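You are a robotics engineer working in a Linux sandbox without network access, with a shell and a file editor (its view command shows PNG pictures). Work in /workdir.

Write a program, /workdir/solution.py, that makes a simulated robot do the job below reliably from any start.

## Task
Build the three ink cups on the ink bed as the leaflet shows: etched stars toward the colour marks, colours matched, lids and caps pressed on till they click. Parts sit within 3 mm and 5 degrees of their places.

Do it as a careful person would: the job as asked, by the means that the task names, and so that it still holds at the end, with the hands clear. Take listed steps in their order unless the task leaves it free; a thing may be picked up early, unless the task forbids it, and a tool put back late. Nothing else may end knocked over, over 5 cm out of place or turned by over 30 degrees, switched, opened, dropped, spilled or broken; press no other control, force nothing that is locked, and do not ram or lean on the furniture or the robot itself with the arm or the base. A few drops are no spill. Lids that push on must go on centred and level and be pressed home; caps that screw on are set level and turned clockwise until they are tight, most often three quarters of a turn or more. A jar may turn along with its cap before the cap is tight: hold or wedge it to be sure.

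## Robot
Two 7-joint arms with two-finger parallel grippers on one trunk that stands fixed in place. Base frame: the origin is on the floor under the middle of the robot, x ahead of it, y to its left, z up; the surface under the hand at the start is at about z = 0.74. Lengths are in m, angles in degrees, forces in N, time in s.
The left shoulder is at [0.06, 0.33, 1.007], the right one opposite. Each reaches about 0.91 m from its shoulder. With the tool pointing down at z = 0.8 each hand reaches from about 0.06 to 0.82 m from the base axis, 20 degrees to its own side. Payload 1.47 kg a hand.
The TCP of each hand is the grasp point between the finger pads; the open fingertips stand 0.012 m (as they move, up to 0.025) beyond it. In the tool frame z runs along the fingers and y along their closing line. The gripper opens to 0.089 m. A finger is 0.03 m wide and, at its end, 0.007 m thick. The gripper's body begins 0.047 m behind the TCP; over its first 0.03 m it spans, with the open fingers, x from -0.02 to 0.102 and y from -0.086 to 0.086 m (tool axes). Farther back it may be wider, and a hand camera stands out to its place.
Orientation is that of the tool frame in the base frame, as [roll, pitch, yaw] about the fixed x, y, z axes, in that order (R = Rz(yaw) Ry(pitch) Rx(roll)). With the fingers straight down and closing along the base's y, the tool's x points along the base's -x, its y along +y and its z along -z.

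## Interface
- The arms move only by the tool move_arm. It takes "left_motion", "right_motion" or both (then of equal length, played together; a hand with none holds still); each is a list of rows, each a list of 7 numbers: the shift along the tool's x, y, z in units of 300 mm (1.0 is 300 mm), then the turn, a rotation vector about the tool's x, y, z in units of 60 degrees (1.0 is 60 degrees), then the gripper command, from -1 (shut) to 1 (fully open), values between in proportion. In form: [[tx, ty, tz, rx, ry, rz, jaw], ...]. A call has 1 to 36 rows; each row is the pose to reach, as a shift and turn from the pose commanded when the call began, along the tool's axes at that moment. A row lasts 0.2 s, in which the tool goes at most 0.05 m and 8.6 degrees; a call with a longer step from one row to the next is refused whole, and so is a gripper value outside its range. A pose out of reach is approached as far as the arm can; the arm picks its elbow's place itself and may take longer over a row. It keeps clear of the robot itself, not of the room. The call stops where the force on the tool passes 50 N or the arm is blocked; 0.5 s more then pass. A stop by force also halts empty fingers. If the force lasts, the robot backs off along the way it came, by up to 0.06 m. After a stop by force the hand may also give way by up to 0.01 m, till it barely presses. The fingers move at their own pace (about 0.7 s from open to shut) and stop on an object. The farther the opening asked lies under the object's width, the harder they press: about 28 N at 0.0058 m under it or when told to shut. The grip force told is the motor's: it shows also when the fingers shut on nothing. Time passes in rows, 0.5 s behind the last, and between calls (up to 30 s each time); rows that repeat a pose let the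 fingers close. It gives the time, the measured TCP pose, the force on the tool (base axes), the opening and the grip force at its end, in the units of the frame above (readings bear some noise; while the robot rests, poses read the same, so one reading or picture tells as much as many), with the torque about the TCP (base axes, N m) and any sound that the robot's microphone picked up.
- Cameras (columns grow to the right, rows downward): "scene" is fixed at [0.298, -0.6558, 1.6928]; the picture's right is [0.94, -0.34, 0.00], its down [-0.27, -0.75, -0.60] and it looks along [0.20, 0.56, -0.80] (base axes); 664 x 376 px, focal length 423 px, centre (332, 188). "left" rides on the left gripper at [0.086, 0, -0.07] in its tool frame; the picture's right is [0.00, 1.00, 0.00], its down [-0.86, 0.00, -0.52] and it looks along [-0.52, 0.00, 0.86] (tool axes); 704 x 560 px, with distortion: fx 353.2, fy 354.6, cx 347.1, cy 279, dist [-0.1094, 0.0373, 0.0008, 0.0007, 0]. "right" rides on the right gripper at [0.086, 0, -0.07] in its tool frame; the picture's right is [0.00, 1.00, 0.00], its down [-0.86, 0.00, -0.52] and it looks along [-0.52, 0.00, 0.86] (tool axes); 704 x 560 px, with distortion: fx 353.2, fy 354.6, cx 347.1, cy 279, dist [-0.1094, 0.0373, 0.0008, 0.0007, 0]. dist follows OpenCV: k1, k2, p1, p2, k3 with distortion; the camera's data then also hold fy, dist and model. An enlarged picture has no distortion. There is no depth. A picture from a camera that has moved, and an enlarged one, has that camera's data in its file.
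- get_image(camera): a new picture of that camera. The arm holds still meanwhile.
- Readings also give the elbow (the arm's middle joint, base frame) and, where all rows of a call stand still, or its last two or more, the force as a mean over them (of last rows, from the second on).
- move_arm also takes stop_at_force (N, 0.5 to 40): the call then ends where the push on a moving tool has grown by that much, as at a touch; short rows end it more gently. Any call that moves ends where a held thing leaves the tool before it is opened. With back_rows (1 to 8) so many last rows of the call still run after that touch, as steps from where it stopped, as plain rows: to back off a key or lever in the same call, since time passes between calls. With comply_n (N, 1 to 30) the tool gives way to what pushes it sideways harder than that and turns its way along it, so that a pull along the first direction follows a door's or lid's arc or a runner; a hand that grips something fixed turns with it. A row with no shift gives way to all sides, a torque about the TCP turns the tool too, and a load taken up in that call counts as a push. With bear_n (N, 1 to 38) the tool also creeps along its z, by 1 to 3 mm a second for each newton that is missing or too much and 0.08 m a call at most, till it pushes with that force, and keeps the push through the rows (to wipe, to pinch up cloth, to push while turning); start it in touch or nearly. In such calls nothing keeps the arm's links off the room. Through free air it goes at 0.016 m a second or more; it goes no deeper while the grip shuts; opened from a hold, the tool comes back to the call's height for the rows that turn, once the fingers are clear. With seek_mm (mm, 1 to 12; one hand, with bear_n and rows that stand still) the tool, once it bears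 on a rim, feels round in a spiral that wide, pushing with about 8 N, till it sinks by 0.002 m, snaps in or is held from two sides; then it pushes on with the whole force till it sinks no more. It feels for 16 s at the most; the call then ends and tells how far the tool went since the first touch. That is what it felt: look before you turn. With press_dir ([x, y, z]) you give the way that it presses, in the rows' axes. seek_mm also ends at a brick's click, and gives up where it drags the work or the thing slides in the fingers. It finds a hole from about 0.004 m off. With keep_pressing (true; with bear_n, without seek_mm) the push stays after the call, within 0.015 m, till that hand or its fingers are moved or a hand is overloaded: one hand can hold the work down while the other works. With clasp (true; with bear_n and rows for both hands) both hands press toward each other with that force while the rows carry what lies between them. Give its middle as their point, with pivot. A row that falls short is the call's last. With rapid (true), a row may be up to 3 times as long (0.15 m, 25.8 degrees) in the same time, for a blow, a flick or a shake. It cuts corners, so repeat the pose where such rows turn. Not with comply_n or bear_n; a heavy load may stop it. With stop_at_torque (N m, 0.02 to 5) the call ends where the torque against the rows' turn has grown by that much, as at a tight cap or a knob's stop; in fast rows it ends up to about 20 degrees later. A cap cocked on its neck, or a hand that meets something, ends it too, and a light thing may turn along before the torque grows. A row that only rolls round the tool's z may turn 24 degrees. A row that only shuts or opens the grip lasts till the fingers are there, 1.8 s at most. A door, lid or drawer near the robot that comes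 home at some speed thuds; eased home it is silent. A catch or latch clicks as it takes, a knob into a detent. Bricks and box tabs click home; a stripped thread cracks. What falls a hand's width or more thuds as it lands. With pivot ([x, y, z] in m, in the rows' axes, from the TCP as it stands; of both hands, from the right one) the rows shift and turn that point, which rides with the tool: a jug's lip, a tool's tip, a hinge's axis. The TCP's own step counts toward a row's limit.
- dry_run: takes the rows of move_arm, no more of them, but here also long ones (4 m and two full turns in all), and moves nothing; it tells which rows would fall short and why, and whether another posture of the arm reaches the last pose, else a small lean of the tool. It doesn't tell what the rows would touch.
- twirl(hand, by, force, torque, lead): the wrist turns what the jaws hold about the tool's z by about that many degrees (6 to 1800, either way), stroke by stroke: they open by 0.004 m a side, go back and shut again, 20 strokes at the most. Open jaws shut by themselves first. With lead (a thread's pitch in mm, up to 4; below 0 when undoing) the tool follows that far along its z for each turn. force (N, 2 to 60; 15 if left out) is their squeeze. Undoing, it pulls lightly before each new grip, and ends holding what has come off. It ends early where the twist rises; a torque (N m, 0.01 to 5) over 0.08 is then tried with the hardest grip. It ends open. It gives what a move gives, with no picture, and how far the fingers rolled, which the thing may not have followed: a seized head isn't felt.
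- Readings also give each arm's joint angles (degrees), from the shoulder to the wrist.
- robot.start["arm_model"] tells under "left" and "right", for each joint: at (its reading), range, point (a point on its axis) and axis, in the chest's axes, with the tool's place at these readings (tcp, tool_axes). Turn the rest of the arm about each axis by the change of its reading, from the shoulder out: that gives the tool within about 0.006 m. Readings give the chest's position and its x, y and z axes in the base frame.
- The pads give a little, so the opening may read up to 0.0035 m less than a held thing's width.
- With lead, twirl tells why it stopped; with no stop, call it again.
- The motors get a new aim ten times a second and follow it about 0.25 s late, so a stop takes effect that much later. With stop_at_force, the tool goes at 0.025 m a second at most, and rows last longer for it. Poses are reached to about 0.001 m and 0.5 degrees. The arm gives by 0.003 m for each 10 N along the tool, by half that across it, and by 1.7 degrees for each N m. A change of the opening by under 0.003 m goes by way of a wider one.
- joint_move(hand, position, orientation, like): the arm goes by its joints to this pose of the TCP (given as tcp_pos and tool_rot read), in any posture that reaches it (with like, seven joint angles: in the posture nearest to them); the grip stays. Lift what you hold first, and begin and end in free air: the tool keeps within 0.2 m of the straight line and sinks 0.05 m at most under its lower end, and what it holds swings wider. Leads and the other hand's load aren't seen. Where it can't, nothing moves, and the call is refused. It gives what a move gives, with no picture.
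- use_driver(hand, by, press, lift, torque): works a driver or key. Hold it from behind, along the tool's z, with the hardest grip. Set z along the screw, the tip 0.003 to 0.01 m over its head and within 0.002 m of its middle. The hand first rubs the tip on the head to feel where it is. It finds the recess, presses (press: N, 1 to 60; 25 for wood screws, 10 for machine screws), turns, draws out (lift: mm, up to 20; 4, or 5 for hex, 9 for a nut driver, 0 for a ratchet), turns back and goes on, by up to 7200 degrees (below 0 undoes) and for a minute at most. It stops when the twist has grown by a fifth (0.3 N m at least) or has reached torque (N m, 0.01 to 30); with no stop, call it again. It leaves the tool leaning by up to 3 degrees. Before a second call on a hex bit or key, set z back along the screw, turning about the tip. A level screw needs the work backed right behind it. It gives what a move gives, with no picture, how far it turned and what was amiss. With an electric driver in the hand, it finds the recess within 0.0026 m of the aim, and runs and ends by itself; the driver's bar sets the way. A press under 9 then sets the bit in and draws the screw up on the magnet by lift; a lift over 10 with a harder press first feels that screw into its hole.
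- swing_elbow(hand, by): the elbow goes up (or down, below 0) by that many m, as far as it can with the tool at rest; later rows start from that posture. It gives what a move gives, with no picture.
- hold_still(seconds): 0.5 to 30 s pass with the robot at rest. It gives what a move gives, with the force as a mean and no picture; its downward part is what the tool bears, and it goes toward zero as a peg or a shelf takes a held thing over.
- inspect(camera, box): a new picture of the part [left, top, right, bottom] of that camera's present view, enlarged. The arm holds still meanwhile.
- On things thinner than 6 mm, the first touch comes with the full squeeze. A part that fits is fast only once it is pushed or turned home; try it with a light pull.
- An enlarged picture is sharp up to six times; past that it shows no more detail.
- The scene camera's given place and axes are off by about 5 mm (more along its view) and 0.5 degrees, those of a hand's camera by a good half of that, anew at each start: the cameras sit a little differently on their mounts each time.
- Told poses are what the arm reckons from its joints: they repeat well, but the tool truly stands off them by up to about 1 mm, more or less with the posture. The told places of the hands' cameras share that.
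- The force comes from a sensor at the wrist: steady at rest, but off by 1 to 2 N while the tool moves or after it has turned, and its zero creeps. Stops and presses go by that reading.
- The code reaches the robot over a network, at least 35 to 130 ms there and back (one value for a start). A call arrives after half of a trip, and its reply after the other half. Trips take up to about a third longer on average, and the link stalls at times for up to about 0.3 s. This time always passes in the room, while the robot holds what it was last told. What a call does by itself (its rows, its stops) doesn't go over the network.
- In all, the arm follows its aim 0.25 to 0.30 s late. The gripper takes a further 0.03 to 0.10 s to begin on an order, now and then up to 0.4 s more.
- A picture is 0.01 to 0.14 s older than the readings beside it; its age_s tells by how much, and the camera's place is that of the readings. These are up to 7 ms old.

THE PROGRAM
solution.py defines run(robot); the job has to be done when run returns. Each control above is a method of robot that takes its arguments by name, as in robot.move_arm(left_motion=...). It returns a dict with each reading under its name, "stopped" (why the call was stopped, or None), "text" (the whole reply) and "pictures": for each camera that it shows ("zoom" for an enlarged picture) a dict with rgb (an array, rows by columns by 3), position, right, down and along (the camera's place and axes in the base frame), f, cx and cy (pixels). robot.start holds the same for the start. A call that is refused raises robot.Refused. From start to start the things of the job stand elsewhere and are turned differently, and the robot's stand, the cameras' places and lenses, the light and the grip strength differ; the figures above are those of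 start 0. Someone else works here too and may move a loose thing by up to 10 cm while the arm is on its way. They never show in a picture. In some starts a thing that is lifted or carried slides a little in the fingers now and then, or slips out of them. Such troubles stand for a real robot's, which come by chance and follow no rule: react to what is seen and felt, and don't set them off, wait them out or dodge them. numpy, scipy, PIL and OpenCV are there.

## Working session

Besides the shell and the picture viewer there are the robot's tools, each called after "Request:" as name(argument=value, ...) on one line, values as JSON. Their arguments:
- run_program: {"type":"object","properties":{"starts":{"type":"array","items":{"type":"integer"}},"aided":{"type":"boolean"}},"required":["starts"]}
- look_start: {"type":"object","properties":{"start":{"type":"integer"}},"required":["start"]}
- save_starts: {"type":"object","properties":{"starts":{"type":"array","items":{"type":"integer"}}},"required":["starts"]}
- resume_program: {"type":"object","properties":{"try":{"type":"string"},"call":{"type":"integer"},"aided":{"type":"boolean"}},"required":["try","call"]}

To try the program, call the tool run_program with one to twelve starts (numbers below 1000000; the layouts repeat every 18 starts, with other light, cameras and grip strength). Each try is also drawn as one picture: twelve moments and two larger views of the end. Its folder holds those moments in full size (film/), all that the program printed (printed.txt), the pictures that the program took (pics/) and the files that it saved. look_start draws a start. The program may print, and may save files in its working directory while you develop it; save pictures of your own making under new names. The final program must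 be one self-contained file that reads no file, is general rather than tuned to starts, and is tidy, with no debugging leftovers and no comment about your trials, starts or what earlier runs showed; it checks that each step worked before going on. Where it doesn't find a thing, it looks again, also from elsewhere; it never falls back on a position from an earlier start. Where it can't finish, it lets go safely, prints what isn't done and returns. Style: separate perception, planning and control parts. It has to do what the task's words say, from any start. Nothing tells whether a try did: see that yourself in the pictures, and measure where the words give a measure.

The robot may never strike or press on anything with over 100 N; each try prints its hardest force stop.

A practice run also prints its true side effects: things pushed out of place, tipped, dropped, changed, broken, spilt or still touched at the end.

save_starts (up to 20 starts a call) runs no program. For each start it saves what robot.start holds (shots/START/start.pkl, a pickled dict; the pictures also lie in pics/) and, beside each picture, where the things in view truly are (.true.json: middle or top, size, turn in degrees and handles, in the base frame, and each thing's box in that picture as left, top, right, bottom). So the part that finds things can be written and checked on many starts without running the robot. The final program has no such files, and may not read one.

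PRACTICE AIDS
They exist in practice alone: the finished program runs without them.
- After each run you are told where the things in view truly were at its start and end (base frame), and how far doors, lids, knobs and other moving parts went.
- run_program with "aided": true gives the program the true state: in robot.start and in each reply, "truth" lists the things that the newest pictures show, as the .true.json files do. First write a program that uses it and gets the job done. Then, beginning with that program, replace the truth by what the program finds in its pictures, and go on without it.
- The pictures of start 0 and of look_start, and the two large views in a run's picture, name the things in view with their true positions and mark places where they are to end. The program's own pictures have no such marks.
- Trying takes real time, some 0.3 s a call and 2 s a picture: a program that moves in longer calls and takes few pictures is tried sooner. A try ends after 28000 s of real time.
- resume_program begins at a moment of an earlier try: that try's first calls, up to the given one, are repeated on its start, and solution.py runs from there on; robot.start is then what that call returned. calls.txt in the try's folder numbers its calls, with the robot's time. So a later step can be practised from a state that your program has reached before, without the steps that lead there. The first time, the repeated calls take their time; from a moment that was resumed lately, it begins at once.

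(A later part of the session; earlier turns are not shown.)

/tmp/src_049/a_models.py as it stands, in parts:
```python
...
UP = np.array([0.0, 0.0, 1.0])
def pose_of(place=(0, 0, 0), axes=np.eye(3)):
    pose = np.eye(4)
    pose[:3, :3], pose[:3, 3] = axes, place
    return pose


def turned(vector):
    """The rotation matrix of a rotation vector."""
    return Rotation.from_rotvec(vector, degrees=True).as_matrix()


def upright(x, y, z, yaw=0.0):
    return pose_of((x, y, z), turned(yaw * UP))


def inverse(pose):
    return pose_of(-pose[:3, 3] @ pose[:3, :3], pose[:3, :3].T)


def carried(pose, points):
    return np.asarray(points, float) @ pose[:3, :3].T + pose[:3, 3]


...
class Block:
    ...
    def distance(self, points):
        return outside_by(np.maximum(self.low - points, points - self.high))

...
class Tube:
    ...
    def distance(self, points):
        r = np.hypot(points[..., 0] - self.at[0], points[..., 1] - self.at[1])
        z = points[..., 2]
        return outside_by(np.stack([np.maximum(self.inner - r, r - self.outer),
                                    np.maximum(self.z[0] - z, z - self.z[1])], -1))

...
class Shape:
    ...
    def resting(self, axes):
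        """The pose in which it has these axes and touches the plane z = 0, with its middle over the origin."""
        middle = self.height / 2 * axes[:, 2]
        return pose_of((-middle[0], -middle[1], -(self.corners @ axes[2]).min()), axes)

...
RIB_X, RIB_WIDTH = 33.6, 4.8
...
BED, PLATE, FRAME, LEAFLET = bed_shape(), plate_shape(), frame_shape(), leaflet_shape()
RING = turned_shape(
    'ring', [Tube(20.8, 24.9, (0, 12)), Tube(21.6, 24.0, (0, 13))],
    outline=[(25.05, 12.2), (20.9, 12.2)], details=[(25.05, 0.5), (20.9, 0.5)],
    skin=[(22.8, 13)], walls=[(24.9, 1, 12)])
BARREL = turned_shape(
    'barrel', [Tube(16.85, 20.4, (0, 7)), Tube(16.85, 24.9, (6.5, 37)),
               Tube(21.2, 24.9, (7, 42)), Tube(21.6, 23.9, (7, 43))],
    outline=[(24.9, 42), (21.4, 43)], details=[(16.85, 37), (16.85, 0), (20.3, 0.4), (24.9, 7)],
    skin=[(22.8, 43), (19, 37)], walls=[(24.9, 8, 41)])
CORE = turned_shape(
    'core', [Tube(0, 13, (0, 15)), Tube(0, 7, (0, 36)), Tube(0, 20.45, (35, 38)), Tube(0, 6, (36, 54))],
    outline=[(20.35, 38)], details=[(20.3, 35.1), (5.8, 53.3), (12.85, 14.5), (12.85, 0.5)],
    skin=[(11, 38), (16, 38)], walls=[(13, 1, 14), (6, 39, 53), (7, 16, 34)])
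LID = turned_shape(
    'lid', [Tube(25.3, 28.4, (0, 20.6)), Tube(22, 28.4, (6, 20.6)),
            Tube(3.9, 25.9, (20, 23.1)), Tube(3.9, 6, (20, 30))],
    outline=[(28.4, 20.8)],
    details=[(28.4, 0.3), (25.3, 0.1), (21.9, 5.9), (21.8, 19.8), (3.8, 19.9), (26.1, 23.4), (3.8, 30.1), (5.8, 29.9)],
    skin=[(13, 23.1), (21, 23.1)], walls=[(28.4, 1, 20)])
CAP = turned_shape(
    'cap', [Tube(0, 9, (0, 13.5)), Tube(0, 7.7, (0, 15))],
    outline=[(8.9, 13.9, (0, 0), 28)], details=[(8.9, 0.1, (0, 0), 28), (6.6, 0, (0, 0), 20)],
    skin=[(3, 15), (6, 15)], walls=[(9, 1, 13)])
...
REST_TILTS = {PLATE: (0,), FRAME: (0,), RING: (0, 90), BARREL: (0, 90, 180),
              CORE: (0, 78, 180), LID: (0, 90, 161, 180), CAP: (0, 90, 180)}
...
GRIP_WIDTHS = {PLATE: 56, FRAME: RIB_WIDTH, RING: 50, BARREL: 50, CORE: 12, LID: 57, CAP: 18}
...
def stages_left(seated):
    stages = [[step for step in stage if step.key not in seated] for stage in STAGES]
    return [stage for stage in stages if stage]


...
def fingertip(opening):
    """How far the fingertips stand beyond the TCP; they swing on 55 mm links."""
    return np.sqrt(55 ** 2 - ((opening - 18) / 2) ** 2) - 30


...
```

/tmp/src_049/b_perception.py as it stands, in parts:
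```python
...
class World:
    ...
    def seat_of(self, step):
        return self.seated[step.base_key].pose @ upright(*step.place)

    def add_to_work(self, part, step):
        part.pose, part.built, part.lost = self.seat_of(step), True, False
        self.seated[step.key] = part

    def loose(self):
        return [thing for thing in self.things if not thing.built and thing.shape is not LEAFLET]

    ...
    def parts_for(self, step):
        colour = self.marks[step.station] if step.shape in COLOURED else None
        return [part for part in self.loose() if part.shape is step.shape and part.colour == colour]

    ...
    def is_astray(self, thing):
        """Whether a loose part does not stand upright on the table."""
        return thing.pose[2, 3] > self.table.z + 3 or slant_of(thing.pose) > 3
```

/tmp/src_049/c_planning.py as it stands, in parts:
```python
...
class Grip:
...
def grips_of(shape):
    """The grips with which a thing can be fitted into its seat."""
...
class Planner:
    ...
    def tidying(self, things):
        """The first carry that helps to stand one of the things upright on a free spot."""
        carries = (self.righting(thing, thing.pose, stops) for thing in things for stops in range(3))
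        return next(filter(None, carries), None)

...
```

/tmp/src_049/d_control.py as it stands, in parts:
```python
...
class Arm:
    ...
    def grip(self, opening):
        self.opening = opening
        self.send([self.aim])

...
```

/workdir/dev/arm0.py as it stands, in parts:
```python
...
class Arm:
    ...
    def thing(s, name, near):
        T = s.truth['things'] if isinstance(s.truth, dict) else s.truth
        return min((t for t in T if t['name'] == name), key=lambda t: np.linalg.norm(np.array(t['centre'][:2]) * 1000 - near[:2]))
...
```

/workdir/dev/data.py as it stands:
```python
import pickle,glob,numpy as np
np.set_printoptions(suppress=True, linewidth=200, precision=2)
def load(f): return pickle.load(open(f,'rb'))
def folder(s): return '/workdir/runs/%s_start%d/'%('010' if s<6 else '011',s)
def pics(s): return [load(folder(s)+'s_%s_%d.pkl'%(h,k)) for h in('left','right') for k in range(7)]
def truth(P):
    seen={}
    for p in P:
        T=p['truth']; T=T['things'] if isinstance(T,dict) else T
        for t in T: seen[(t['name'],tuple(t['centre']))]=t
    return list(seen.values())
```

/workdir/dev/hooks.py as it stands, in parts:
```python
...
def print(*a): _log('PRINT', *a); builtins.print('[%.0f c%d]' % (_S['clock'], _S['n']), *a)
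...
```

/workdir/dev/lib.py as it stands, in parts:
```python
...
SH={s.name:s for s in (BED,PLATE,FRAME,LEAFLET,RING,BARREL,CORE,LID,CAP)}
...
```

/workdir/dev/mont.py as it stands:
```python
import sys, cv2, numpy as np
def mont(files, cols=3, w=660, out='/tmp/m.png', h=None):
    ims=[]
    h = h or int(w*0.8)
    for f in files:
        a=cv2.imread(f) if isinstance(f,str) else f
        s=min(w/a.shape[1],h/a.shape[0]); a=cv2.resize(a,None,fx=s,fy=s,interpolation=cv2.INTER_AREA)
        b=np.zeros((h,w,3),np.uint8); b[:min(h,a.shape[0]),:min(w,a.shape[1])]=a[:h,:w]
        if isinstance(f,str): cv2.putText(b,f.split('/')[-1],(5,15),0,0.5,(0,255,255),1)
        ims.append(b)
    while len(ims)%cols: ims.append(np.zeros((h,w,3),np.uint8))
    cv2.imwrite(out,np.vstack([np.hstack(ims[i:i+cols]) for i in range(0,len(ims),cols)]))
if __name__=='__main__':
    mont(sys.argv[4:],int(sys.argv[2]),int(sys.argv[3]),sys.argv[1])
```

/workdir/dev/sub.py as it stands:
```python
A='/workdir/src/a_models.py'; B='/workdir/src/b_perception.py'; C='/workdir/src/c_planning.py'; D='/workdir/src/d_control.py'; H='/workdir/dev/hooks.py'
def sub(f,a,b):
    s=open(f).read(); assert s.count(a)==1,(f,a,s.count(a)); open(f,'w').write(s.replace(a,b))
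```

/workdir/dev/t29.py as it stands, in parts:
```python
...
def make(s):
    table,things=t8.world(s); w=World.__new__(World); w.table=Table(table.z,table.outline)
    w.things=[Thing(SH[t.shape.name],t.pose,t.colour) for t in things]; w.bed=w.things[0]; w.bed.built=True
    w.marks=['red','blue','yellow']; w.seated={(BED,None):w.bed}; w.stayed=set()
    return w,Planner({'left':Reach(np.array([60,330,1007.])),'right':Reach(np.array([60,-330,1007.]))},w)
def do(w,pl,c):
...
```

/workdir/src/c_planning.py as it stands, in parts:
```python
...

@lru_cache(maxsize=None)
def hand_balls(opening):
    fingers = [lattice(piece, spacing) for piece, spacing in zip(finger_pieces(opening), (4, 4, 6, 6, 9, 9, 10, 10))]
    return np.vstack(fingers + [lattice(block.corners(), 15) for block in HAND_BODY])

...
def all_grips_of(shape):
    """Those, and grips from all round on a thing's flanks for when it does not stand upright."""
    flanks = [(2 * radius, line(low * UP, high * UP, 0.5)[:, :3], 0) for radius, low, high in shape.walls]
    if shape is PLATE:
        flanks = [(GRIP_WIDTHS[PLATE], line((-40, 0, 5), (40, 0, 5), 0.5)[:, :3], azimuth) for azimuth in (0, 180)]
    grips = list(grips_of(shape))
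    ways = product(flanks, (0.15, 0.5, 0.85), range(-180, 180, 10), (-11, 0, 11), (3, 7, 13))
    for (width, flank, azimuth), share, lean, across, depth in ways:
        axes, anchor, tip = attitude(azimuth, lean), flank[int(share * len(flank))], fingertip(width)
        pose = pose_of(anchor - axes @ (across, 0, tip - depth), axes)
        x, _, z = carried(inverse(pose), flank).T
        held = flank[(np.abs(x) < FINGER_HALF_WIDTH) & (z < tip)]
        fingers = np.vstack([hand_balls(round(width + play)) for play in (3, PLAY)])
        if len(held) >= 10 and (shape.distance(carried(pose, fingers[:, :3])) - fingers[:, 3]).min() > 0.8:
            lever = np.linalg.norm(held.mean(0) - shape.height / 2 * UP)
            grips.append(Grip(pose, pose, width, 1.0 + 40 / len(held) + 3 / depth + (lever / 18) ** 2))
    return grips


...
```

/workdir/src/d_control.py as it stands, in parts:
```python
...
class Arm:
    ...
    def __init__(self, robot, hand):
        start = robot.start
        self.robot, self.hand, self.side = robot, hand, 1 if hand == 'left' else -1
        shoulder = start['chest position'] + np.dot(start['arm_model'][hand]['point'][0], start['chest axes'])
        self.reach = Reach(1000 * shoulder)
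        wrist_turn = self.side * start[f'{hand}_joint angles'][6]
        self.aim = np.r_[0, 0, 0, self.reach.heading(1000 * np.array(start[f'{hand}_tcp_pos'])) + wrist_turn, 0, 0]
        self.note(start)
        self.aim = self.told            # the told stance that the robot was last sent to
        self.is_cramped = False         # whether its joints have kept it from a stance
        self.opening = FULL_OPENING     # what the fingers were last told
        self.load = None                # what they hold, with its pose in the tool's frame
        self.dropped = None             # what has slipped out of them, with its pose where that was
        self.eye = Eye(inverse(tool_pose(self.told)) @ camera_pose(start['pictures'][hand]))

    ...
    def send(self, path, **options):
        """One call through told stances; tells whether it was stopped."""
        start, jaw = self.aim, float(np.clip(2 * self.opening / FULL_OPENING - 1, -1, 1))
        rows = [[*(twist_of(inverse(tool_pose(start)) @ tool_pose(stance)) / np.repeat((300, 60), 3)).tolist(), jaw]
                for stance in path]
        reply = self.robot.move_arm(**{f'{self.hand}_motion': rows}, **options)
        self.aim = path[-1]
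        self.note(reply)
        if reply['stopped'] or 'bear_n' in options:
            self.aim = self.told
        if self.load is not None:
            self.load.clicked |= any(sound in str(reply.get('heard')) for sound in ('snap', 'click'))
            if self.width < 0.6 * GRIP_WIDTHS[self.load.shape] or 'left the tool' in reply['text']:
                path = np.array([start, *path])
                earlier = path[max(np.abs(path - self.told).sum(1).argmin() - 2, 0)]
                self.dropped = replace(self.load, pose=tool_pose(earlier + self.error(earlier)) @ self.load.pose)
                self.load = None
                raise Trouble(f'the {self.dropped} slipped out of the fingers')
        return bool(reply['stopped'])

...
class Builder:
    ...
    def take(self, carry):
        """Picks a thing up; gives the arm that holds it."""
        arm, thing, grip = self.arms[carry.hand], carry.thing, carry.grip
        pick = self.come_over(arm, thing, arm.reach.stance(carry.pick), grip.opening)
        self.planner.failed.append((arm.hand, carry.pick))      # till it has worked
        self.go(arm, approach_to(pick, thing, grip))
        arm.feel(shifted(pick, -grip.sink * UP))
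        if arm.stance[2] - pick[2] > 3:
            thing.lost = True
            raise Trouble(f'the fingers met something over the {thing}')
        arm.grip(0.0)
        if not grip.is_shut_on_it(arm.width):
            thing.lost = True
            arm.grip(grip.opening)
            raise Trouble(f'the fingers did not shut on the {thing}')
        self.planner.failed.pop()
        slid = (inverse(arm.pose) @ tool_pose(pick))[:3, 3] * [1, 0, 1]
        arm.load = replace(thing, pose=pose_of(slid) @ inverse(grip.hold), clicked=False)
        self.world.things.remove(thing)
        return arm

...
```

View /tmp/a.png

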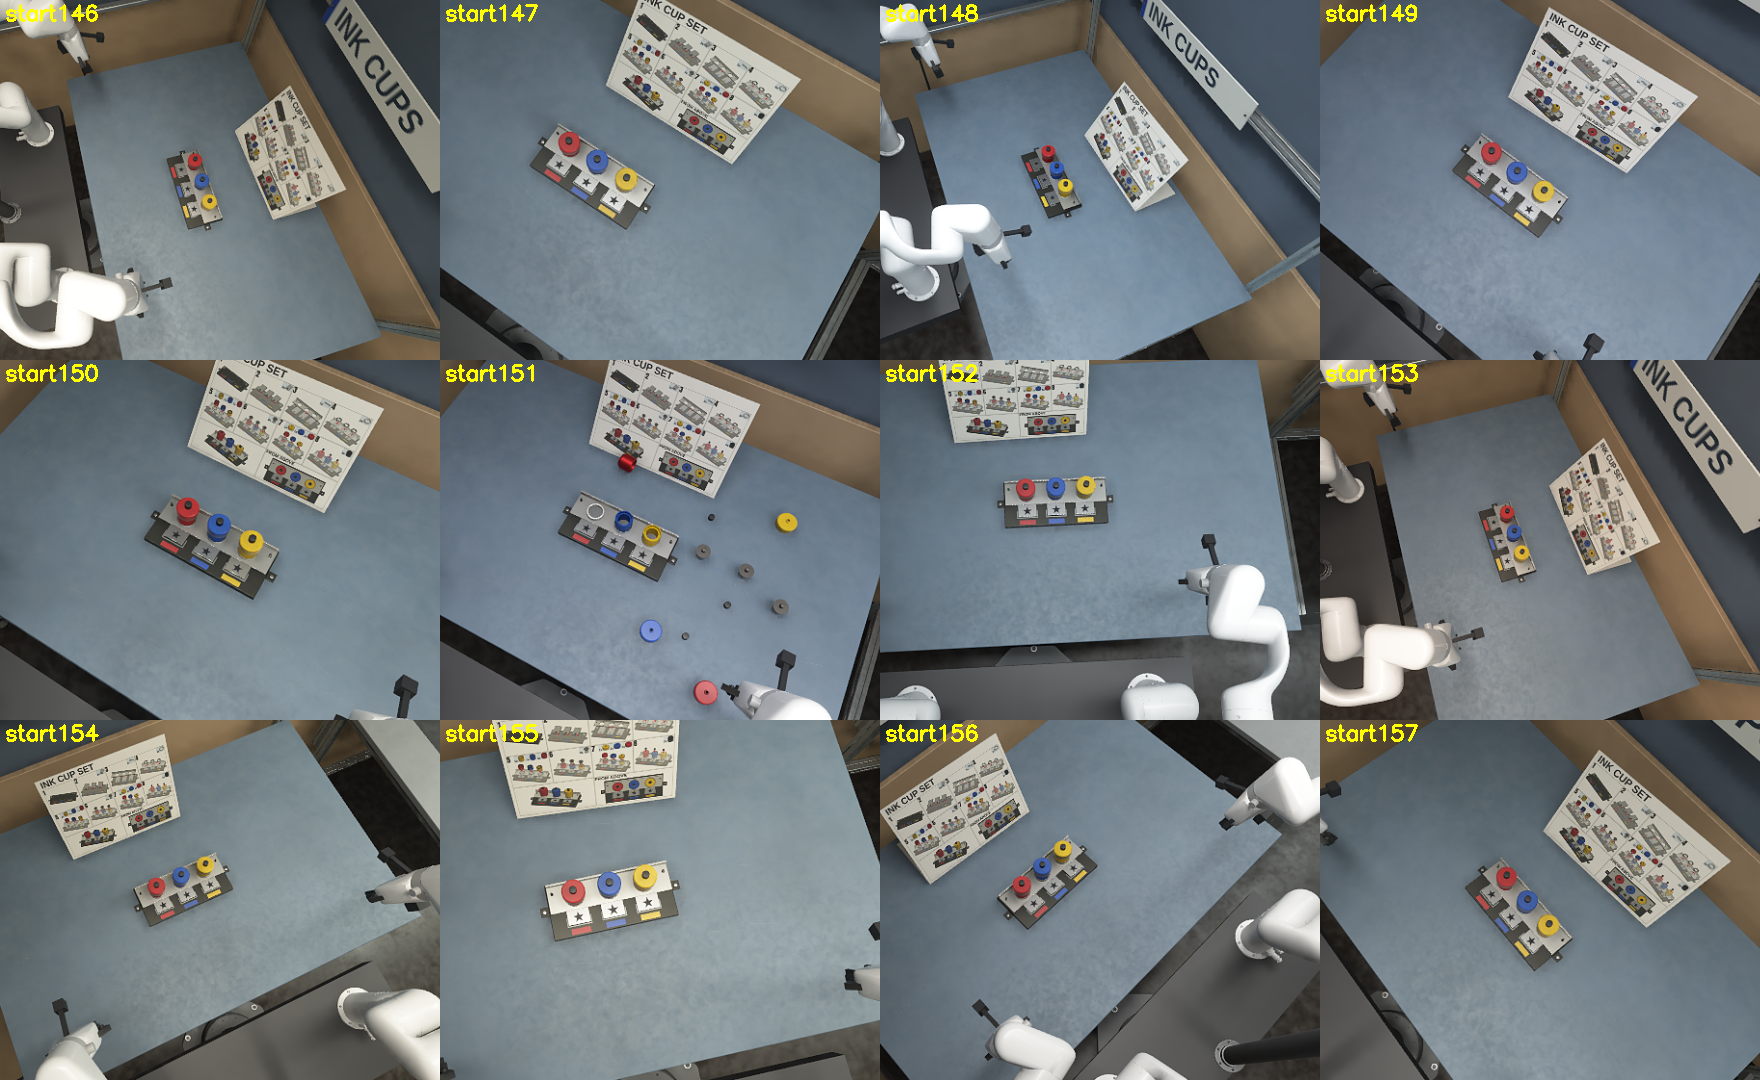

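View /tmp/b.png

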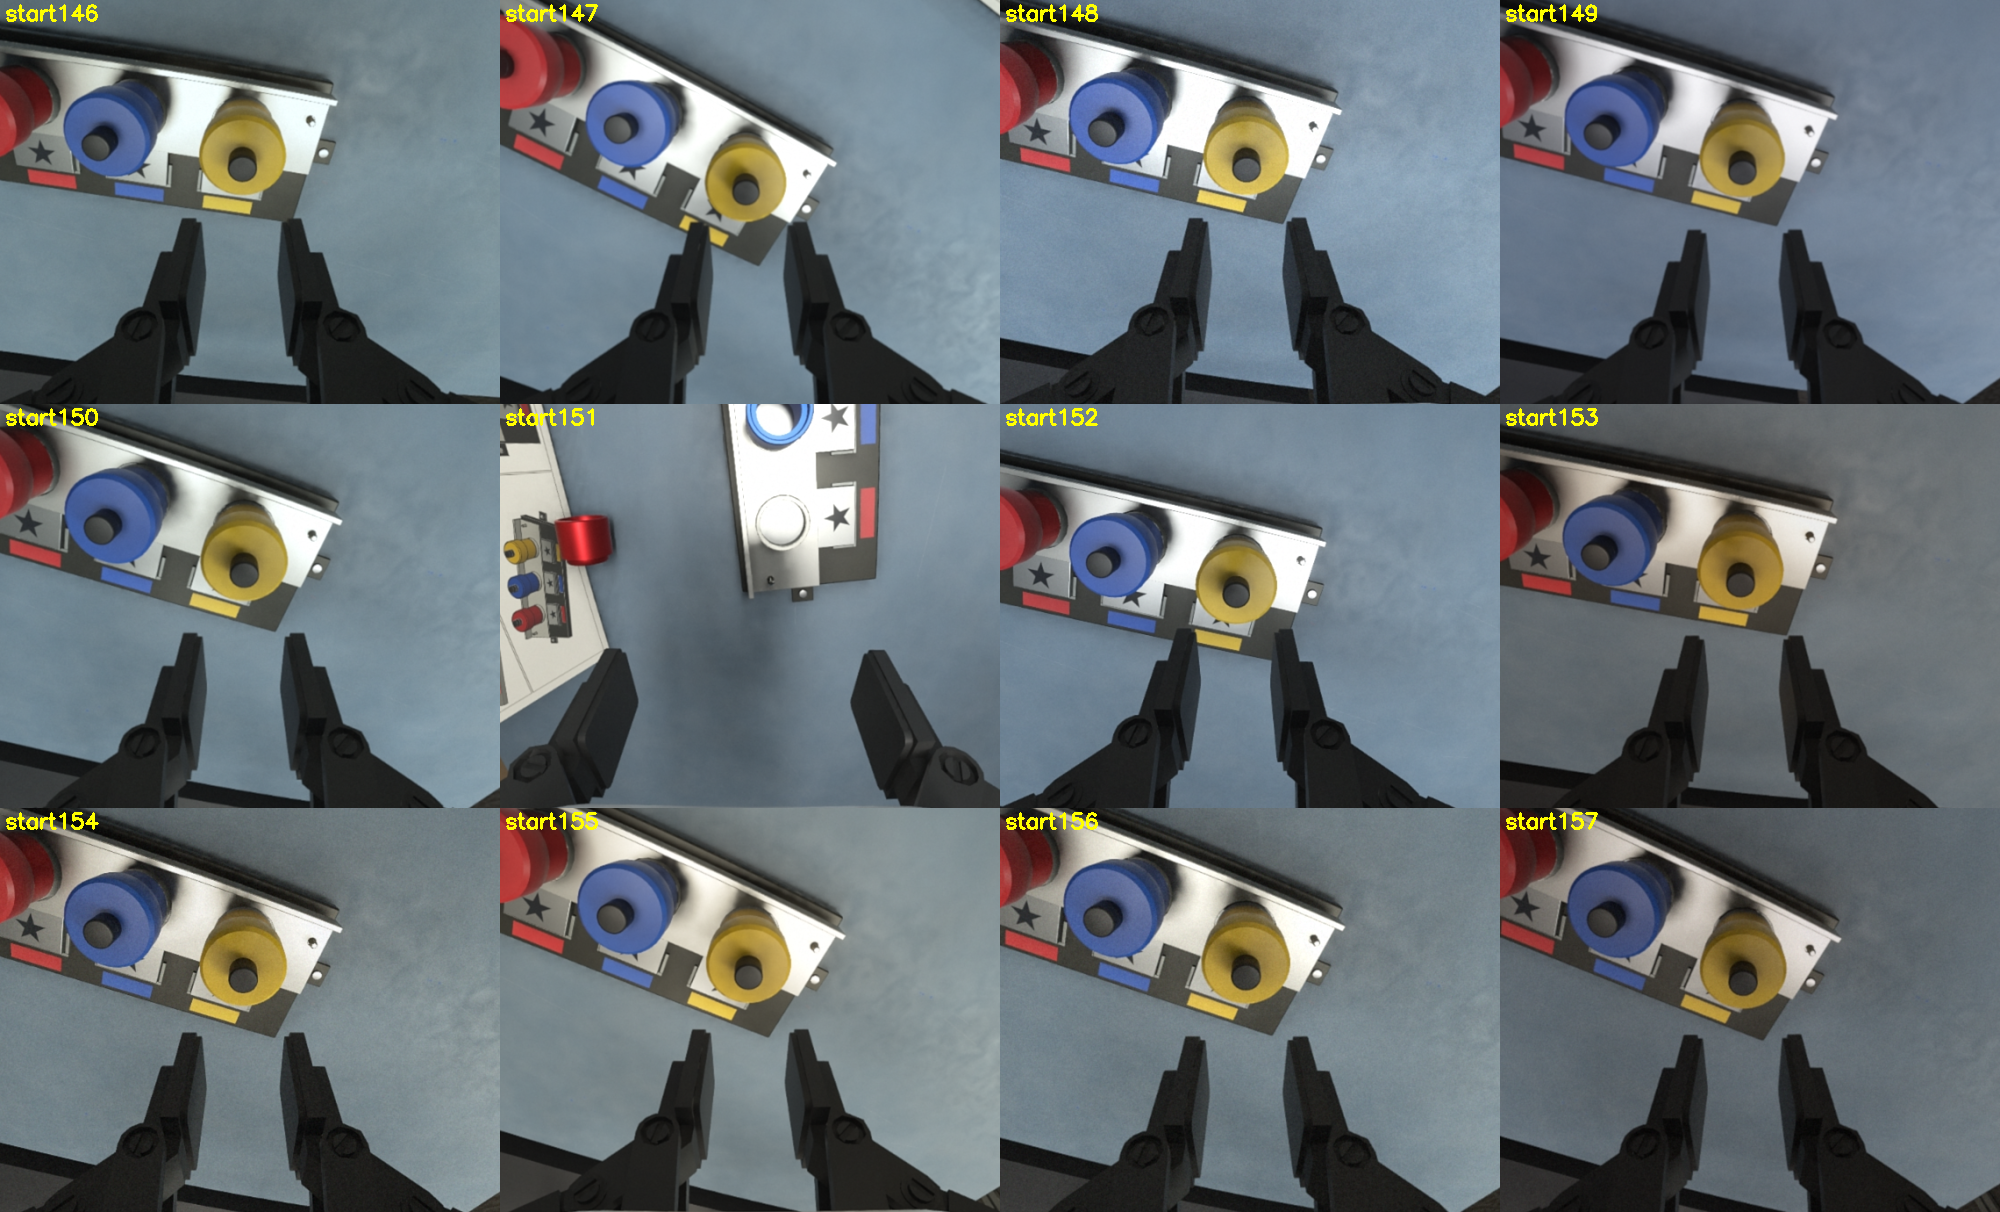

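```bash
cd /workdir; sed -n 95,420p src/a_models.py
```

```text
def shifted(stance, shift):
    return stance + np.r_[shift, 0, 0, 0]


# ============================================================================
# Models of the things, of the leaflet's steps and of the hand
# ============================================================================

def outside_by(excess):
    """Signed distance from how far points exceed each of a solid's bounds."""
    return np.linalg.norm(np.maximum(excess, 0), axis=-1) + np.minimum(excess.max(-1), 0)


class Block:
    def __init__(self, x, y, z):
        self.low, self.high = np.array([x, y, z], float).T

    def distance(self, points):
        return outside_by(np.maximum(self.low - points, points - self.high))

    def corners(self):
        return np.array(list(product(*zip(self.low, self.high))))


class Tube:
    def __init__(self, inner, outer, z, at=(0, 0)):
        self.inner, self.outer, self.z, self.at = inner or -outer, outer, z, at

    def distance(self, points):
        r = np.hypot(points[..., 0] - self.at[0], points[..., 1] - self.at[1])
        z = points[..., 2]
        return outside_by(np.stack([np.maximum(self.inner - r, r - self.outer),
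                                    np.maximum(self.z[0] - z, z - self.z[1])], -1))

    def corners(self):
        return np.vstack([circle(self.outer, z, self.at, 16)[:, :3] for z in self.z])


class Tent:
    """A card that stands folded like a roof, with its front foot along y."""

    def __init__(self, width, length, rise):
        self.half, self.sin, self.cos = width / 2, np.sin(np.radians(rise)), np.cos(np.radians(rise))
        self.ridge, self.height = length * self.cos, length * self.sin

    def distance(self, points):
        x, y, z = np.moveaxis(points, -1, 0)
        slope = z * self.cos + (np.abs(x - self.ridge) - self.ridge) * self.sin
        return np.maximum.reduce([slope, np.abs(y) - self.half, z - self.height])

    def corners(self):
        section = (0, 0), (self.ridge, self.height), (2 * self.ridge, 0)
        return np.array([(x, y, z) for x, z in section for y in (-self.half, self.half)])


def circle(radius, z, at=(0, 0), count=None):
    """Samples of a level circle, as rows of a point and its tangent."""
    angle = np.linspace(0, 2 * np.pi, count or max(12, int(radius * 1.8)), endpoint=False)
    cos, sin, zero = np.cos(angle), np.sin(angle), 0 * angle
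    return np.c_[at[0] + radius * cos, at[1] + radius * sin, zero + z, -sin, cos, zero]


def line(start, end, spacing=4.0):
    start, end = np.array(start, float), np.array(end, float)
    length = np.linalg.norm(end - start)
    count = max(1, int(length / spacing))
    share = (np.arange(count)[:, None] + 0.5) / count
    return np.c_[start + (end - start) * share, np.tile((end - start) / length, (count, 1))]


def polygon(corners, z, spacing=4.0):
    return np.vstack([line((*a, z), (*b, z), spacing)
                      for a, b in zip(corners, np.roll(corners, -1, 0))])


def rectangle(x, y, z, spacing=4.0):
    return polygon([(x[0], y[0]), (x[1], y[0]), (x[1], y[1]), (x[0], y[1])], z, spacing)


@dataclass(eq=False)
class Shape:
    """What a kind of thing looks like; its origin is under its middle."""
    name: str
    solids: list
    outline: np.ndarray        # level edges that stand out from above
    details: np.ndarray        # its other edges
    skin: np.ndarray           # points that show its colour
    walls: tuple = ()          # round walls as (radius, from z, to z)
    is_round: bool = True

    def __post_init__(self):
        self.edges = np.vstack([self.outline, self.details])
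        self.corners = np.vstack([solid.corners() for solid in self.solids])
        self.height = self.corners[:, 2].max()
        self.radius = np.linalg.norm(self.corners[:, :2], axis=1).max()
        self.level = float(np.median(self.outline[:, 2]))

    @cached_property
    def surface(self):
        """Points all over the outside."""
        ticks = [np.linspace(low, high, int((high - low) / 5) + 2)
                 for low, high in zip(self.corners.min(0), self.corners.max(0))]
        points = np.array(list(product(*ticks)))
        return np.vstack([self.corners, self.edges[:, :3], points[np.abs(self.distance(points) + 0.9) < 1]])

    def resting(self, axes):
        """The pose in which it has these axes and touches the plane z = 0, with its middle over the origin."""
        middle = self.height / 2 * axes[:, 2]
        return pose_of((-middle[0], -middle[1], -(self.corners @ axes[2]).min()), axes)

    def distance(self, points):
        return np.minimum.reduce([solid.distance(points) for solid in self.solids])

    def edges_from(self, eye):
        """The edges, with the round walls' flanks as seen from a point."""
        flanks = []
        for (radius, low, high), side in product(self.walls, (-1, 1)):
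            if np.hypot(*eye[:2]) > radius + 8:
                angle = np.arctan2(eye[1], eye[0]) + side * np.arccos(radius / np.hypot(*eye[:2]))
                foot = radius * np.cos(angle), radius * np.sin(angle)
                flanks.append(line((*foot, low), (*foot, high), 3.0))
        return np.vstack([self.edges] + flanks)


def turned_shape(name, solids, outline, details, skin, walls):
    def circles(rims):
        return np.vstack([circle(*rim) for rim in rims])
    return Shape(name, solids, circles(outline), circles(details), circles(skin)[:, :3], walls)


TABLE_HEIGHT = 740.0
PITCH = 88.0
STATIONS = (PITCH, 0.0, -PITCH)
BED_HEIGHT = 16.0
PINS = ((36.0, 142.0), (36.0, -142.0))
RIB_X, RIB_WIDTH = 33.6, 4.8
STAR_X = -33.0


def mark_points(station):
    return np.array([(x, station + y, 0) for x in (-69, -66, -63) for y in range(-18, 19, 6)], float)


def bed_shape():
    outline = [rectangle((-77.4, 65.4), (-157.3, 157.3), -0.6, 9.0)]
    solids = [Block((-77.4, 65.4), (-157.3, 157.3), (-BED_HEIGHT, -0.3)),
              Block((-18, 6), (-180, 180), (-BED_HEIGHT, -8))]
    for pin in PINS:
        solids += [Tube(0, 9, (0, 11), pin), Tube(0, 3, (0, 25), pin)]
    fences = []
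    for y in STATIONS:
        outline.append(rectangle((-73.1, -59.0), (y - 24, y + 24), 0.0))
        for end in (-1, 1):
            solids.append(Block(sorted((end * 31, end * 53.3)), (y - 31.3, y + 31.3), (-1, 3.5)))
            fences += [line((end * x, y - 27, 4.1), (end * x, y + 27, 4.1), 6.0) for x in (50.8, 53.3)]
            fences += [line((end * 32, y + side, 4.1), (end * 49, y + side, 4.1))
                       for side in (-31.3, -28.7, 28.7, 31.3)]
    skin = np.vstack([mark_points(y) for y in STATIONS])
    return Shape('bed', solids, np.vstack(outline), np.vstack(fences), skin, is_round=False)


def plate_shape():
    angle = np.radians(np.arange(10) * 36)
    reach = np.where(np.arange(10) % 2, 5.45, 13.7)
    star = polygon(np.c_[STAR_X + reach * np.cos(angle), reach * np.sin(angle)], 10.3, 2.5)
    size = (-50, 50), (-28, 28)
    skin = np.array([(x, y, 10) for x in range(-12, 45, 8) for y in range(-20, 21, 10)], float)
    return Shape('plate', [Block(*size, (0, 10))], rectangle((-49.5, 49.5), (-27.65, 27.65), 9.8),
                 np.vstack([star, rectangle(*size, 0.4)]), skin, is_round=False)


def frame_shape():
    rib = RIB_X - RIB_WIDTH / 2, RIB_X + RIB_WIDTH / 2
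    outline = [circle(25.75, 2.2, (-2.7, y)) for y in STATIONS] + [rectangle((-35.8, 35.9), (-154, 154), 2.2, 8.0)]
    details = [circle(3.6, 2, (13.3, y)) for _, y in PINS] + [rectangle(rib, (-154, 154), 20, 8.0)]
    solids = [Block((-36, 36), (-154, 154), (0, 2)), Block(rib, (-154, 154), (0, 20))]
    skin = np.array([(x, y, 2) for x in range(-24, 25, 8) for y in (-125, -44, 44, 125)], float)
    return Shape('frame', solids, np.vstack(outline), np.vstack(details), skin, is_round=False)


def leaflet_shape():
    tent = Tent(421, 300, 60)

    def on_card(y, along):
        return along * tent.cos, y, 1.5 + along * tent.sin
    foot = line(on_card(-tent.half, 0), on_card(tent.half, 0), 6.0)
    sides = [line(on_card(y, 0), on_card(y, 200)) for y in (-tent.half, tent.half)]
    skin = np.array([on_card(y, 2.5) for y in range(-200, 201, 10)])
    return Shape('leaflet', [tent], foot, np.vstack(sides), skin, is_round=False)


BED, PLATE, FRAME, LEAFLET = bed_shape(), plate_shape(), frame_shape(), leaflet_shape()
RING = turned_shape(
    'ring', [Tube(20.8, 24.9, (0, 12)), Tube(21.6, 24.0, (0, 13))],
    outline=[(25.05, 12.2), (20.9, 12.2)], details=[(25.05, 0.5), (20.9, 0.5)],
    skin=[(22.8, 13)], walls=[(24.9, 1, 12)])
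BARREL = turned_shape(
    'barrel', [Tube(16.85, 20.4, (0, 7)), Tube(16.85, 24.9, (6.5, 37)),
               Tube(21.2, 24.9, (7, 42)), Tube(21.6, 23.9, (7, 43))],
    outline=[(24.9, 42), (21.4, 43)], details=[(16.85, 37), (16.85, 0), (20.3, 0.4), (24.9, 7)],
    skin=[(22.8, 43), (19, 37)], walls=[(24.9, 8, 41)])
CORE = turned_shape(
    'core', [Tube(0, 13, (0, 15)), Tube(0, 7, (0, 36)), Tube(0, 20.45, (35, 38)), Tube(0, 6, (36, 54))],
    outline=[(20.35, 38)], details=[(20.3, 35.1), (5.8, 53.3), (12.85, 14.5), (12.85, 0.5)],
    skin=[(11, 38), (16, 38)], walls=[(13, 1, 14), (6, 39, 53), (7, 16, 34)])
LID = turned_shape(
    'lid', [Tube(25.3, 28.4, (0, 20.6)), Tube(22, 28.4, (6, 20.6)),
            Tube(3.9, 25.9, (20, 23.1)), Tube(3.9, 6, (20, 30))],
    outline=[(28.4, 20.8)],
    details=[(28.4, 0.3), (25.3, 0.1), (21.9, 5.9), (21.8, 19.8), (3.8, 19.9), (26.1, 23.4), (3.8, 30.1), (5.8, 29.9)],
    skin=[(13, 23.1), (21, 23.1)], walls=[(28.4, 1, 20)])
CAP = turned_shape(
    'cap', [Tube(0, 9, (0, 13.5)), Tube(0, 7.7, (0, 15))],
    outline=[(8.9, 13.9, (0, 0), 28)], details=[(8.9, 0.1, (0, 0), 28), (6.6, 0, (0, 0), 20)],
    skin=[(3, 15), (6, 15)], walls=[(9, 1, 13)])

STOCK = {PLATE: 3, FRAME: 1, RING: 3, BARREL: 3, CORE: 3, LID: 3, CAP: 3, LEAFLET: 1}
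COLOURED = (BARREL, LID)
CLICKING = (LID, CAP)
REST_TILTS = {PLATE: (0,), FRAME: (0,), RING: (0, 90), BARREL: (0, 90, 180),
              CORE: (0, 78, 180), LID: (0, 90, 161, 180), CAP: (0, 90, 180)}
STEADY_TILTS = {PLATE: 60, FRAME: 0, RING: 35, BARREL: 18, CORE: 12, LID: 32, CAP: 24}  # it falls back on its foot
GRIP_WIDTHS = {PLATE: 56, FRAME: RIB_WIDTH, RING: 50, BARREL: 50, CORE: 12, LID: 57, CAP: 18}


@dataclass(eq=False)
class Thing:
    shape: Shape
    pose: np.ndarray
    colour: str = None
    score: float = 1.0
    built: bool = False
    lost: bool = False
    fallen: bool = False
    clicked: bool = False

    @property
    def middle(self):
        return carried(self.pose, self.shape.height / 2 * UP)

    @property
    def corners(self):
        return carried(self.pose, self.shape.corners)

    def distance(self, points):
        return self.shape.distance(carried(inverse(self.pose), points))

    def distance_from(self, other):
        return min(self.distance(other.corners).min(), other.distance(self.corners).min())

    def plan_distance(self, points):
        """How far points lie outside this thing as seen from above."""
        local = carried(inverse(self.pose), points * [1, 1, 0] + self.pose[2, 3] * UP)
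        if self.shape.is_round:
            return np.linalg.norm(local[..., :2], axis=-1) - self.shape.radius
        return self.shape.distance(local * [1, 1, 0] + (self.shape.corners[:, 2].min() + 1) * UP)

    def at_rest(self, z):
        """The pose that it takes when it is let go on a level surface."""
        slant, axis = slant_of(self.pose), np.cross(UP, self.pose[:3, 2])
        tilt = min(REST_TILTS[self.shape], key=lambda option: abs(option - slant))
        axes = turned((tilt - slant) * axis / (np.linalg.norm(axis) + 1e-12)) @ self.pose[:3, :3]
        return pose_of((*self.middle[:2], z)) @ self.shape.resting(axes)

    def reversed(self, axis=(1, 0, 0)):
        """Its pose after half a turn about one of its own axes, through its middle."""
        return self.pose @ nudge(np.r_[0, 0, 0, 180 * np.array(axis)], pose_of(self.shape.height / 2 * UP))

    def covers(self, other):
        return self.plan_distance(other.pose[:3, 3]) < 0

    def __str__(self):
        return f'{self.colour} {self.shape.name}' if self.shape in COLOURED else self.shape.name


class Table:
    """The table top: its height and its convex outline, given anticlockwise."""

    def __init__(self, z, outline):
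        along = np.roll(outline, -1, 0) - outline
        self.z, self.outline = z, outline
        self.inward = along[:, ::-1] * [-1, 1] / np.linalg.norm(along, axis=1, keepdims=True)
        self.levels = (self.inward * outline).sum(1)

    def margin(self, points):
        """How far points lie inside the outline."""
        return (points[..., :2] @ self.inward.T - self.levels).min(-1)


@dataclass(eq=False)
class Step:
    """One step of the leaflet: a part goes on a base, at a place given in the base's frame."""
    shape: Shape
    station: int                # None for the frame, which spans all three
    base: Shape
    place: tuple
    catch: float                # how much too high the part stands when it has missed its seat
    lead: float                 # from how high above its seat it can touch something

    @property
    def key(self):
        return self.shape, self.station

    @property
    def base_key(self):
        return self.base, self.station if self.base.is_round else None

    def is_done_by(self, part, seat, leeway):
        """Whether a part sits in the seat; the leeway widens what counts as level and down."""
        offset = twist_of(inverse(seat) @ part.pose)
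        if self.shape in CLICKING:
            return part.clicked and np.abs(offset[:3]).max() < 3 * leeway
        aside = gap(part.pose, seat)
        placed = aside < 4 if self.shape.is_round else aside < 2 and abs(offset[5]) < 3
        down = offset[2] < leeway * (0.8 + min(self.catch, 7) / 5)
        return placed and down and slant_of(part.pose) < 1.8 * leeway

    def is_felt_home(self, touch, height, leeway):
        """Whether a part is down, by its height over the seat or by how far it has sunk since its first touch."""
        slack = leeway + (2.5 if self.shape is FRAME else 1.3)
        return height < slack or height < slack + 2 and touch - height > self.catch - 1

    def __str__(self):
        where = '' if self.station is None else f' of the {("left", "middle", "right")[self.station]} cup'
        return f'the {self.shape.name}{where}'
```

```bash
cd /workdir/dev; cat > e71.py <<'EOF'
from sub import *
sub(C,'''@lru_cache(maxsize=None)
def all_grips_of(shape):
    """Those, and grips from all round on a thing's flanks for when it does not stand upright."""
''','''def end_grips(shape):
    """Grips from all round on a round thing's two ends, for when it has rolled up against something."""
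    length, short_of_axis = END_GRIPS[shape]
    grips = []
    for turn, side in product(range(0, 360, 20), (-90, 90)):
        axes = turned(turn * UP) @ turned((side, 0, 0))
        pose = pose_of(length / 2 * UP - (short_of_axis + fingertip(length)) * axes[:, 2], axes)
        grips.append(Grip(pose, pose, length, 6.0))
    return grips


@lru_cache(maxsize=None)
def all_grips_of(shape):
    """Grips for fitting, and those from all round on a thing's flanks and ends for when it does not stand upright."""
''')
sub(C,'''    grips = list(grips_of(shape))
''','''    grips = grips_of(shape) + (end_grips(shape) if shape.is_round else [])
''')
sub(A,'''GRIP_WIDTHS = {PLATE: 56, FRAME: RIB_WIDTH, RING: 50, BARREL: 50, CORE: 12, LID: 57, CAP: 18}
''','''GRIP_WIDTHS = {PLATE: 56, FRAME: RIB_WIDTH, RING: 50, BARREL: 50, CORE: 12, LID: 57, CAP: 18}
END_GRIPS = {RING: (13, 10), BARREL: (43, 4), CORE: (54, -5), LID: (23, 12), CAP: (15, -3)}  # width, tips from the axis
''')
sub(D,'''        self.dropped = None             # what has slipped''','''        self.least_width = 0.0          # below which they have lost it
        self.dropped = None             # what has slipped''')
sub(D,'''            if self.width < 0.6 * GRIP_WIDTHS[self.load.shape] or 'left''','''            if self.width < self.least_width or 'left''')
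sub(D,'''        arm.load = replace(thing, pose=pose_of(slid) @ inverse(grip.hold), clicked=False)
''','''        arm.load = replace(thing, pose=pose_of(slid) @ inverse(grip.hold), clicked=False)
        arm.least_width = 0.6 * min(grip.width, GRIP_WIDTHS[thing.shape])
''')
EOF
PYTHONPATH=. python3 e71.py; awk 'length>120' ../src/*.py; cat t8.py | head -40; grep -n "GRIP_WIDTHS" ../src/*.py hooks.py drops.py | cut -c1-160; cat drops.py
```

```text
from lib import *
SH={s.name:s for s in list(STOCK)+[BED]}
def world(s):
    d=load('/workdir/dev/world%d.pkl'%s); return Table(*d['table']),[Thing(SH[n],p,c) for n,p,c in d['things']]
def plan_view(table,things,title=''):
    k=0.45; im=np.full((int(900*k),int(1700*k),3),40,np.uint8)
    def px(p): p=np.asarray(p); return np.c_[(850-p[:,1])*k,(1100-p[:,0])*k].round().astype(np.int32)
    cv2.fillPoly(im,[px(table.outline)],(120,100,90))
    col={'red':(0,0,255),'blue':(255,80,0),'yellow':(0,220,255)}
    for t in things:
        c=col.get(t.colour) or {'plate':(200,200,200),'ring':(255,255,255),'core':(130,150,170),'cap':(0,0,0),'bed':(30,30,30),'frame':(170,220,170),'leaflet':(220,240,240)}[t.shape.name]
        cv2.fillConvexPoly(im,cv2.convexHull(px(carried(t.pose,t.shape.corners))),c)
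        if t.shape is PLATE: cv2.circle(im,tuple(px(carried(t.pose,[[-33,0,0]]))[0].tolist()),4,(0,0,0),-1)
        if t.shape is FRAME: cv2.polylines(im,[px(carried(t.pose,[[33,-154,0],[33,154,0]]))],False,(0,0,0),2)
        if t.shape is LID: cv2.circle(im,tuple(px(t.pose[None,:3,3])[0].tolist()),3,(0,0,0),-1)
    for y in (330,-330): cv2.circle(im,tuple(px([[60,y]])[0].tolist()),int(725*k),(0,200,0),1)
    cv2.putText(im,title,(5,25),0,0.8,(0,255,255),2); return im
if __name__=='__main__':
    mont([plan_view(*world(s),str(s)) for s in range(18)],3,660,'/tmp/m.png')
../src/a_models.py:317:GRIP_WIDTHS = {PLATE: 56, FRAME: RIB_WIDTH, RING: 50, BARREL: 50, CORE: 12, LID: 57, CAP: 18}
../src/c_planning.py:77:    width = GRIP_WIDTHS[shape]
../src/c_planning.py:103:        flanks = [(GRIP_WIDTHS[PLATE], line((-40, 0, 5), (40, 0, 5), 0.5)[:, :3], azimuth) for azimuth in (0, 180)]
../src/d_control.py:383:        arm.least_width = 0.6 * min(grip.width, GRIP_WIDTHS[thing.shape])


# ---- practice: forced drops ----
_rng = np.random.default_rng(int(time.time() * 1000) % 100000); _D = {'left': 6, 'fresh': False}
def _fresh(r, c, b, carry): _D['fresh'] = _D['left'] > 0 and _rng.random() < {PLATE: 0.05, FRAME: 0.5, RING: 0.12}.get(carry.thing.shape, 0.3)
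_wrap(Builder, 'take', after=_fresh)
_send3 = Arm.send
def _send4(arm, path, **o):
    if _D['fresh'] and arm.load is not None and len(path) > 5 and not o:
        _D['fresh'] = False; _D['left'] -= 1
        k = int(_rng.integers(3, min(len(path), 24))); start = arm.aim; path = path[:k + 1] + [path[min(k + 1, len(path) - 1)]] * 5
        rows = [[*(twist_of(inverse(tool_pose(start)) @ tool_pose(s)) / np.repeat((300, 60), 3)).tolist(), float(2 * (arm.width + 7) / FULL_OPENING - 1) if k - 1 <= i <= k + 2 else -1.0] for i, s in enumerate(path)]
        reply = arm.robot.move_arm(**{f'{arm.hand}_motion': rows}); arm.aim = path[-1]; arm.note(reply); arm.aim = arm.told
        _log('    FORCED', arm.stance, k, reply['stopped'])
        return _send3(arm, [arm.aim] * 4)
    return _send3(arm, path, **o)
Arm.send = _send4
```

```bash
cd /workdir/dev; cat > t63.py <<'EOF'
from t29 import *
import lib
def sim3(a):
    s,shape,y,ends=a; shape=SH[shape]
    if not ends:
        g=all_grips_of.__wrapped__.__globals__; g['end_grips']=lambda shape: []; 
    else:
        g=all_grips_of.__wrapped__.__globals__; g['end_grips']=EG
    all_grips_of.cache_clear()
    w,pl=make(s)
    # quick build up to this shape
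    while stages_left(w.seated)[0][0].shape is not shape:
        st=stages_left(w.seated)[0][0]; p=w.parts_for(st)[0]; p.pose=w.seat_of(st); w.add_to_work(p,st)
    leaf=[t for t in w.things if t.shape is LEAFLET][0]
    p=[t for t in w.loose() if t.shape is shape][0]
    tilt=REST_TILTS[shape][1]
    for back in np.arange(0,60,1.0):
        p.pose=leaf.pose@upright(-back,y,0,90)@shape.resting(turned((0,tilt,0)))
        if leaf.distance(carried(p.pose,shape.surface)).min()>0.5: break
    out=[]; t0=time.time(); m=p.middle
    for k in range(4):
        if not w.is_astray(p): break
        c=pl.tidying([p])
        if c is None: out.append('FAIL'); break
        txt,p=do(w,pl,c); out.append(txt+'w%d'%c.grip.width)
    return '%d %s %s %s: '%(s,shape.name,m[:2],ends)+' '.join(out)+' %.0fs'%(time.time()-t0)
EG=end_grips
if __name__=='__main__':
    jobs=[(s,sh,y,e) for s,sh,y in ((7,'barrel',80),(7,'barrel',0),(3,'barrel',150),(0,'barrel',60),(7,'core',-80),(7,'lid',-120),(7,'cap',-100),(7,'ring',120),(5,'barrel',100),(2,'barrel',190)) for e in (0,1)]
    for s in Pool(2).imap(sim3,jobs): print(s,flush=True)
EOF
time OMP_NUM_THREADS=1 python3 t63.py
```

```text
7 barrel [871.  93.] 0: baL-20>70/32:21w49 2s
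7 barrel [871.  93.] 1: baL-20>70/32:21w49 2s
7 barrel [871.  13.] 0: FAIL 1s
7 barrel [871.  13.] 1: baL50>10/26:41w43 baR-30>60/16:20w49 5s
3 barrel [876. 159.] 0: baL-10>71/27:20w49 2s
3 barrel [876. 159.] 1: baL-10>71/27:20w49 2s
0 barrel [873.  92.] 0: baL-20>70/29:21w49 2s
0 barrel [873.  92.] 1: baL-20>70/29:21w49 2s
7 core [873. -67.] 0: coR16>84/22:42w12 3s
7 core [873. -67.] 1: coR16>84/22:42w12 3s
7 lid [ 870. -107.] 0: liR-10>64/29:16w56 2s
7 lid [ 870. -107.] 1: liR-10>64/29:16w56 2s
7 cap [881. -87.] 0: FAIL 0s
7 cap [881. -87.] 1: FAIL 0s
7 ring [870. 133.] 0: riL-10>62/31:29w49 2s
7 ring [870. 133.] 1: riL-10>62/31:29w49 2s
5 barrel [853. -42.] 0: baR20>20/18:17w49 baL-40>50/26:21w49 5s
5 barrel [853. -42.] 1: baR40>10/19:19w43 baL50>-40/21:22w49 5s
2 barrel [894.  88.] 0: FAIL 1s
2 barrel [894.  88.] 1: baL50>-10/15:23w43 baL-40>50/26:21w49 4s
real	0m25.616s
user	0m44.899s
sys	0m1.232s
```

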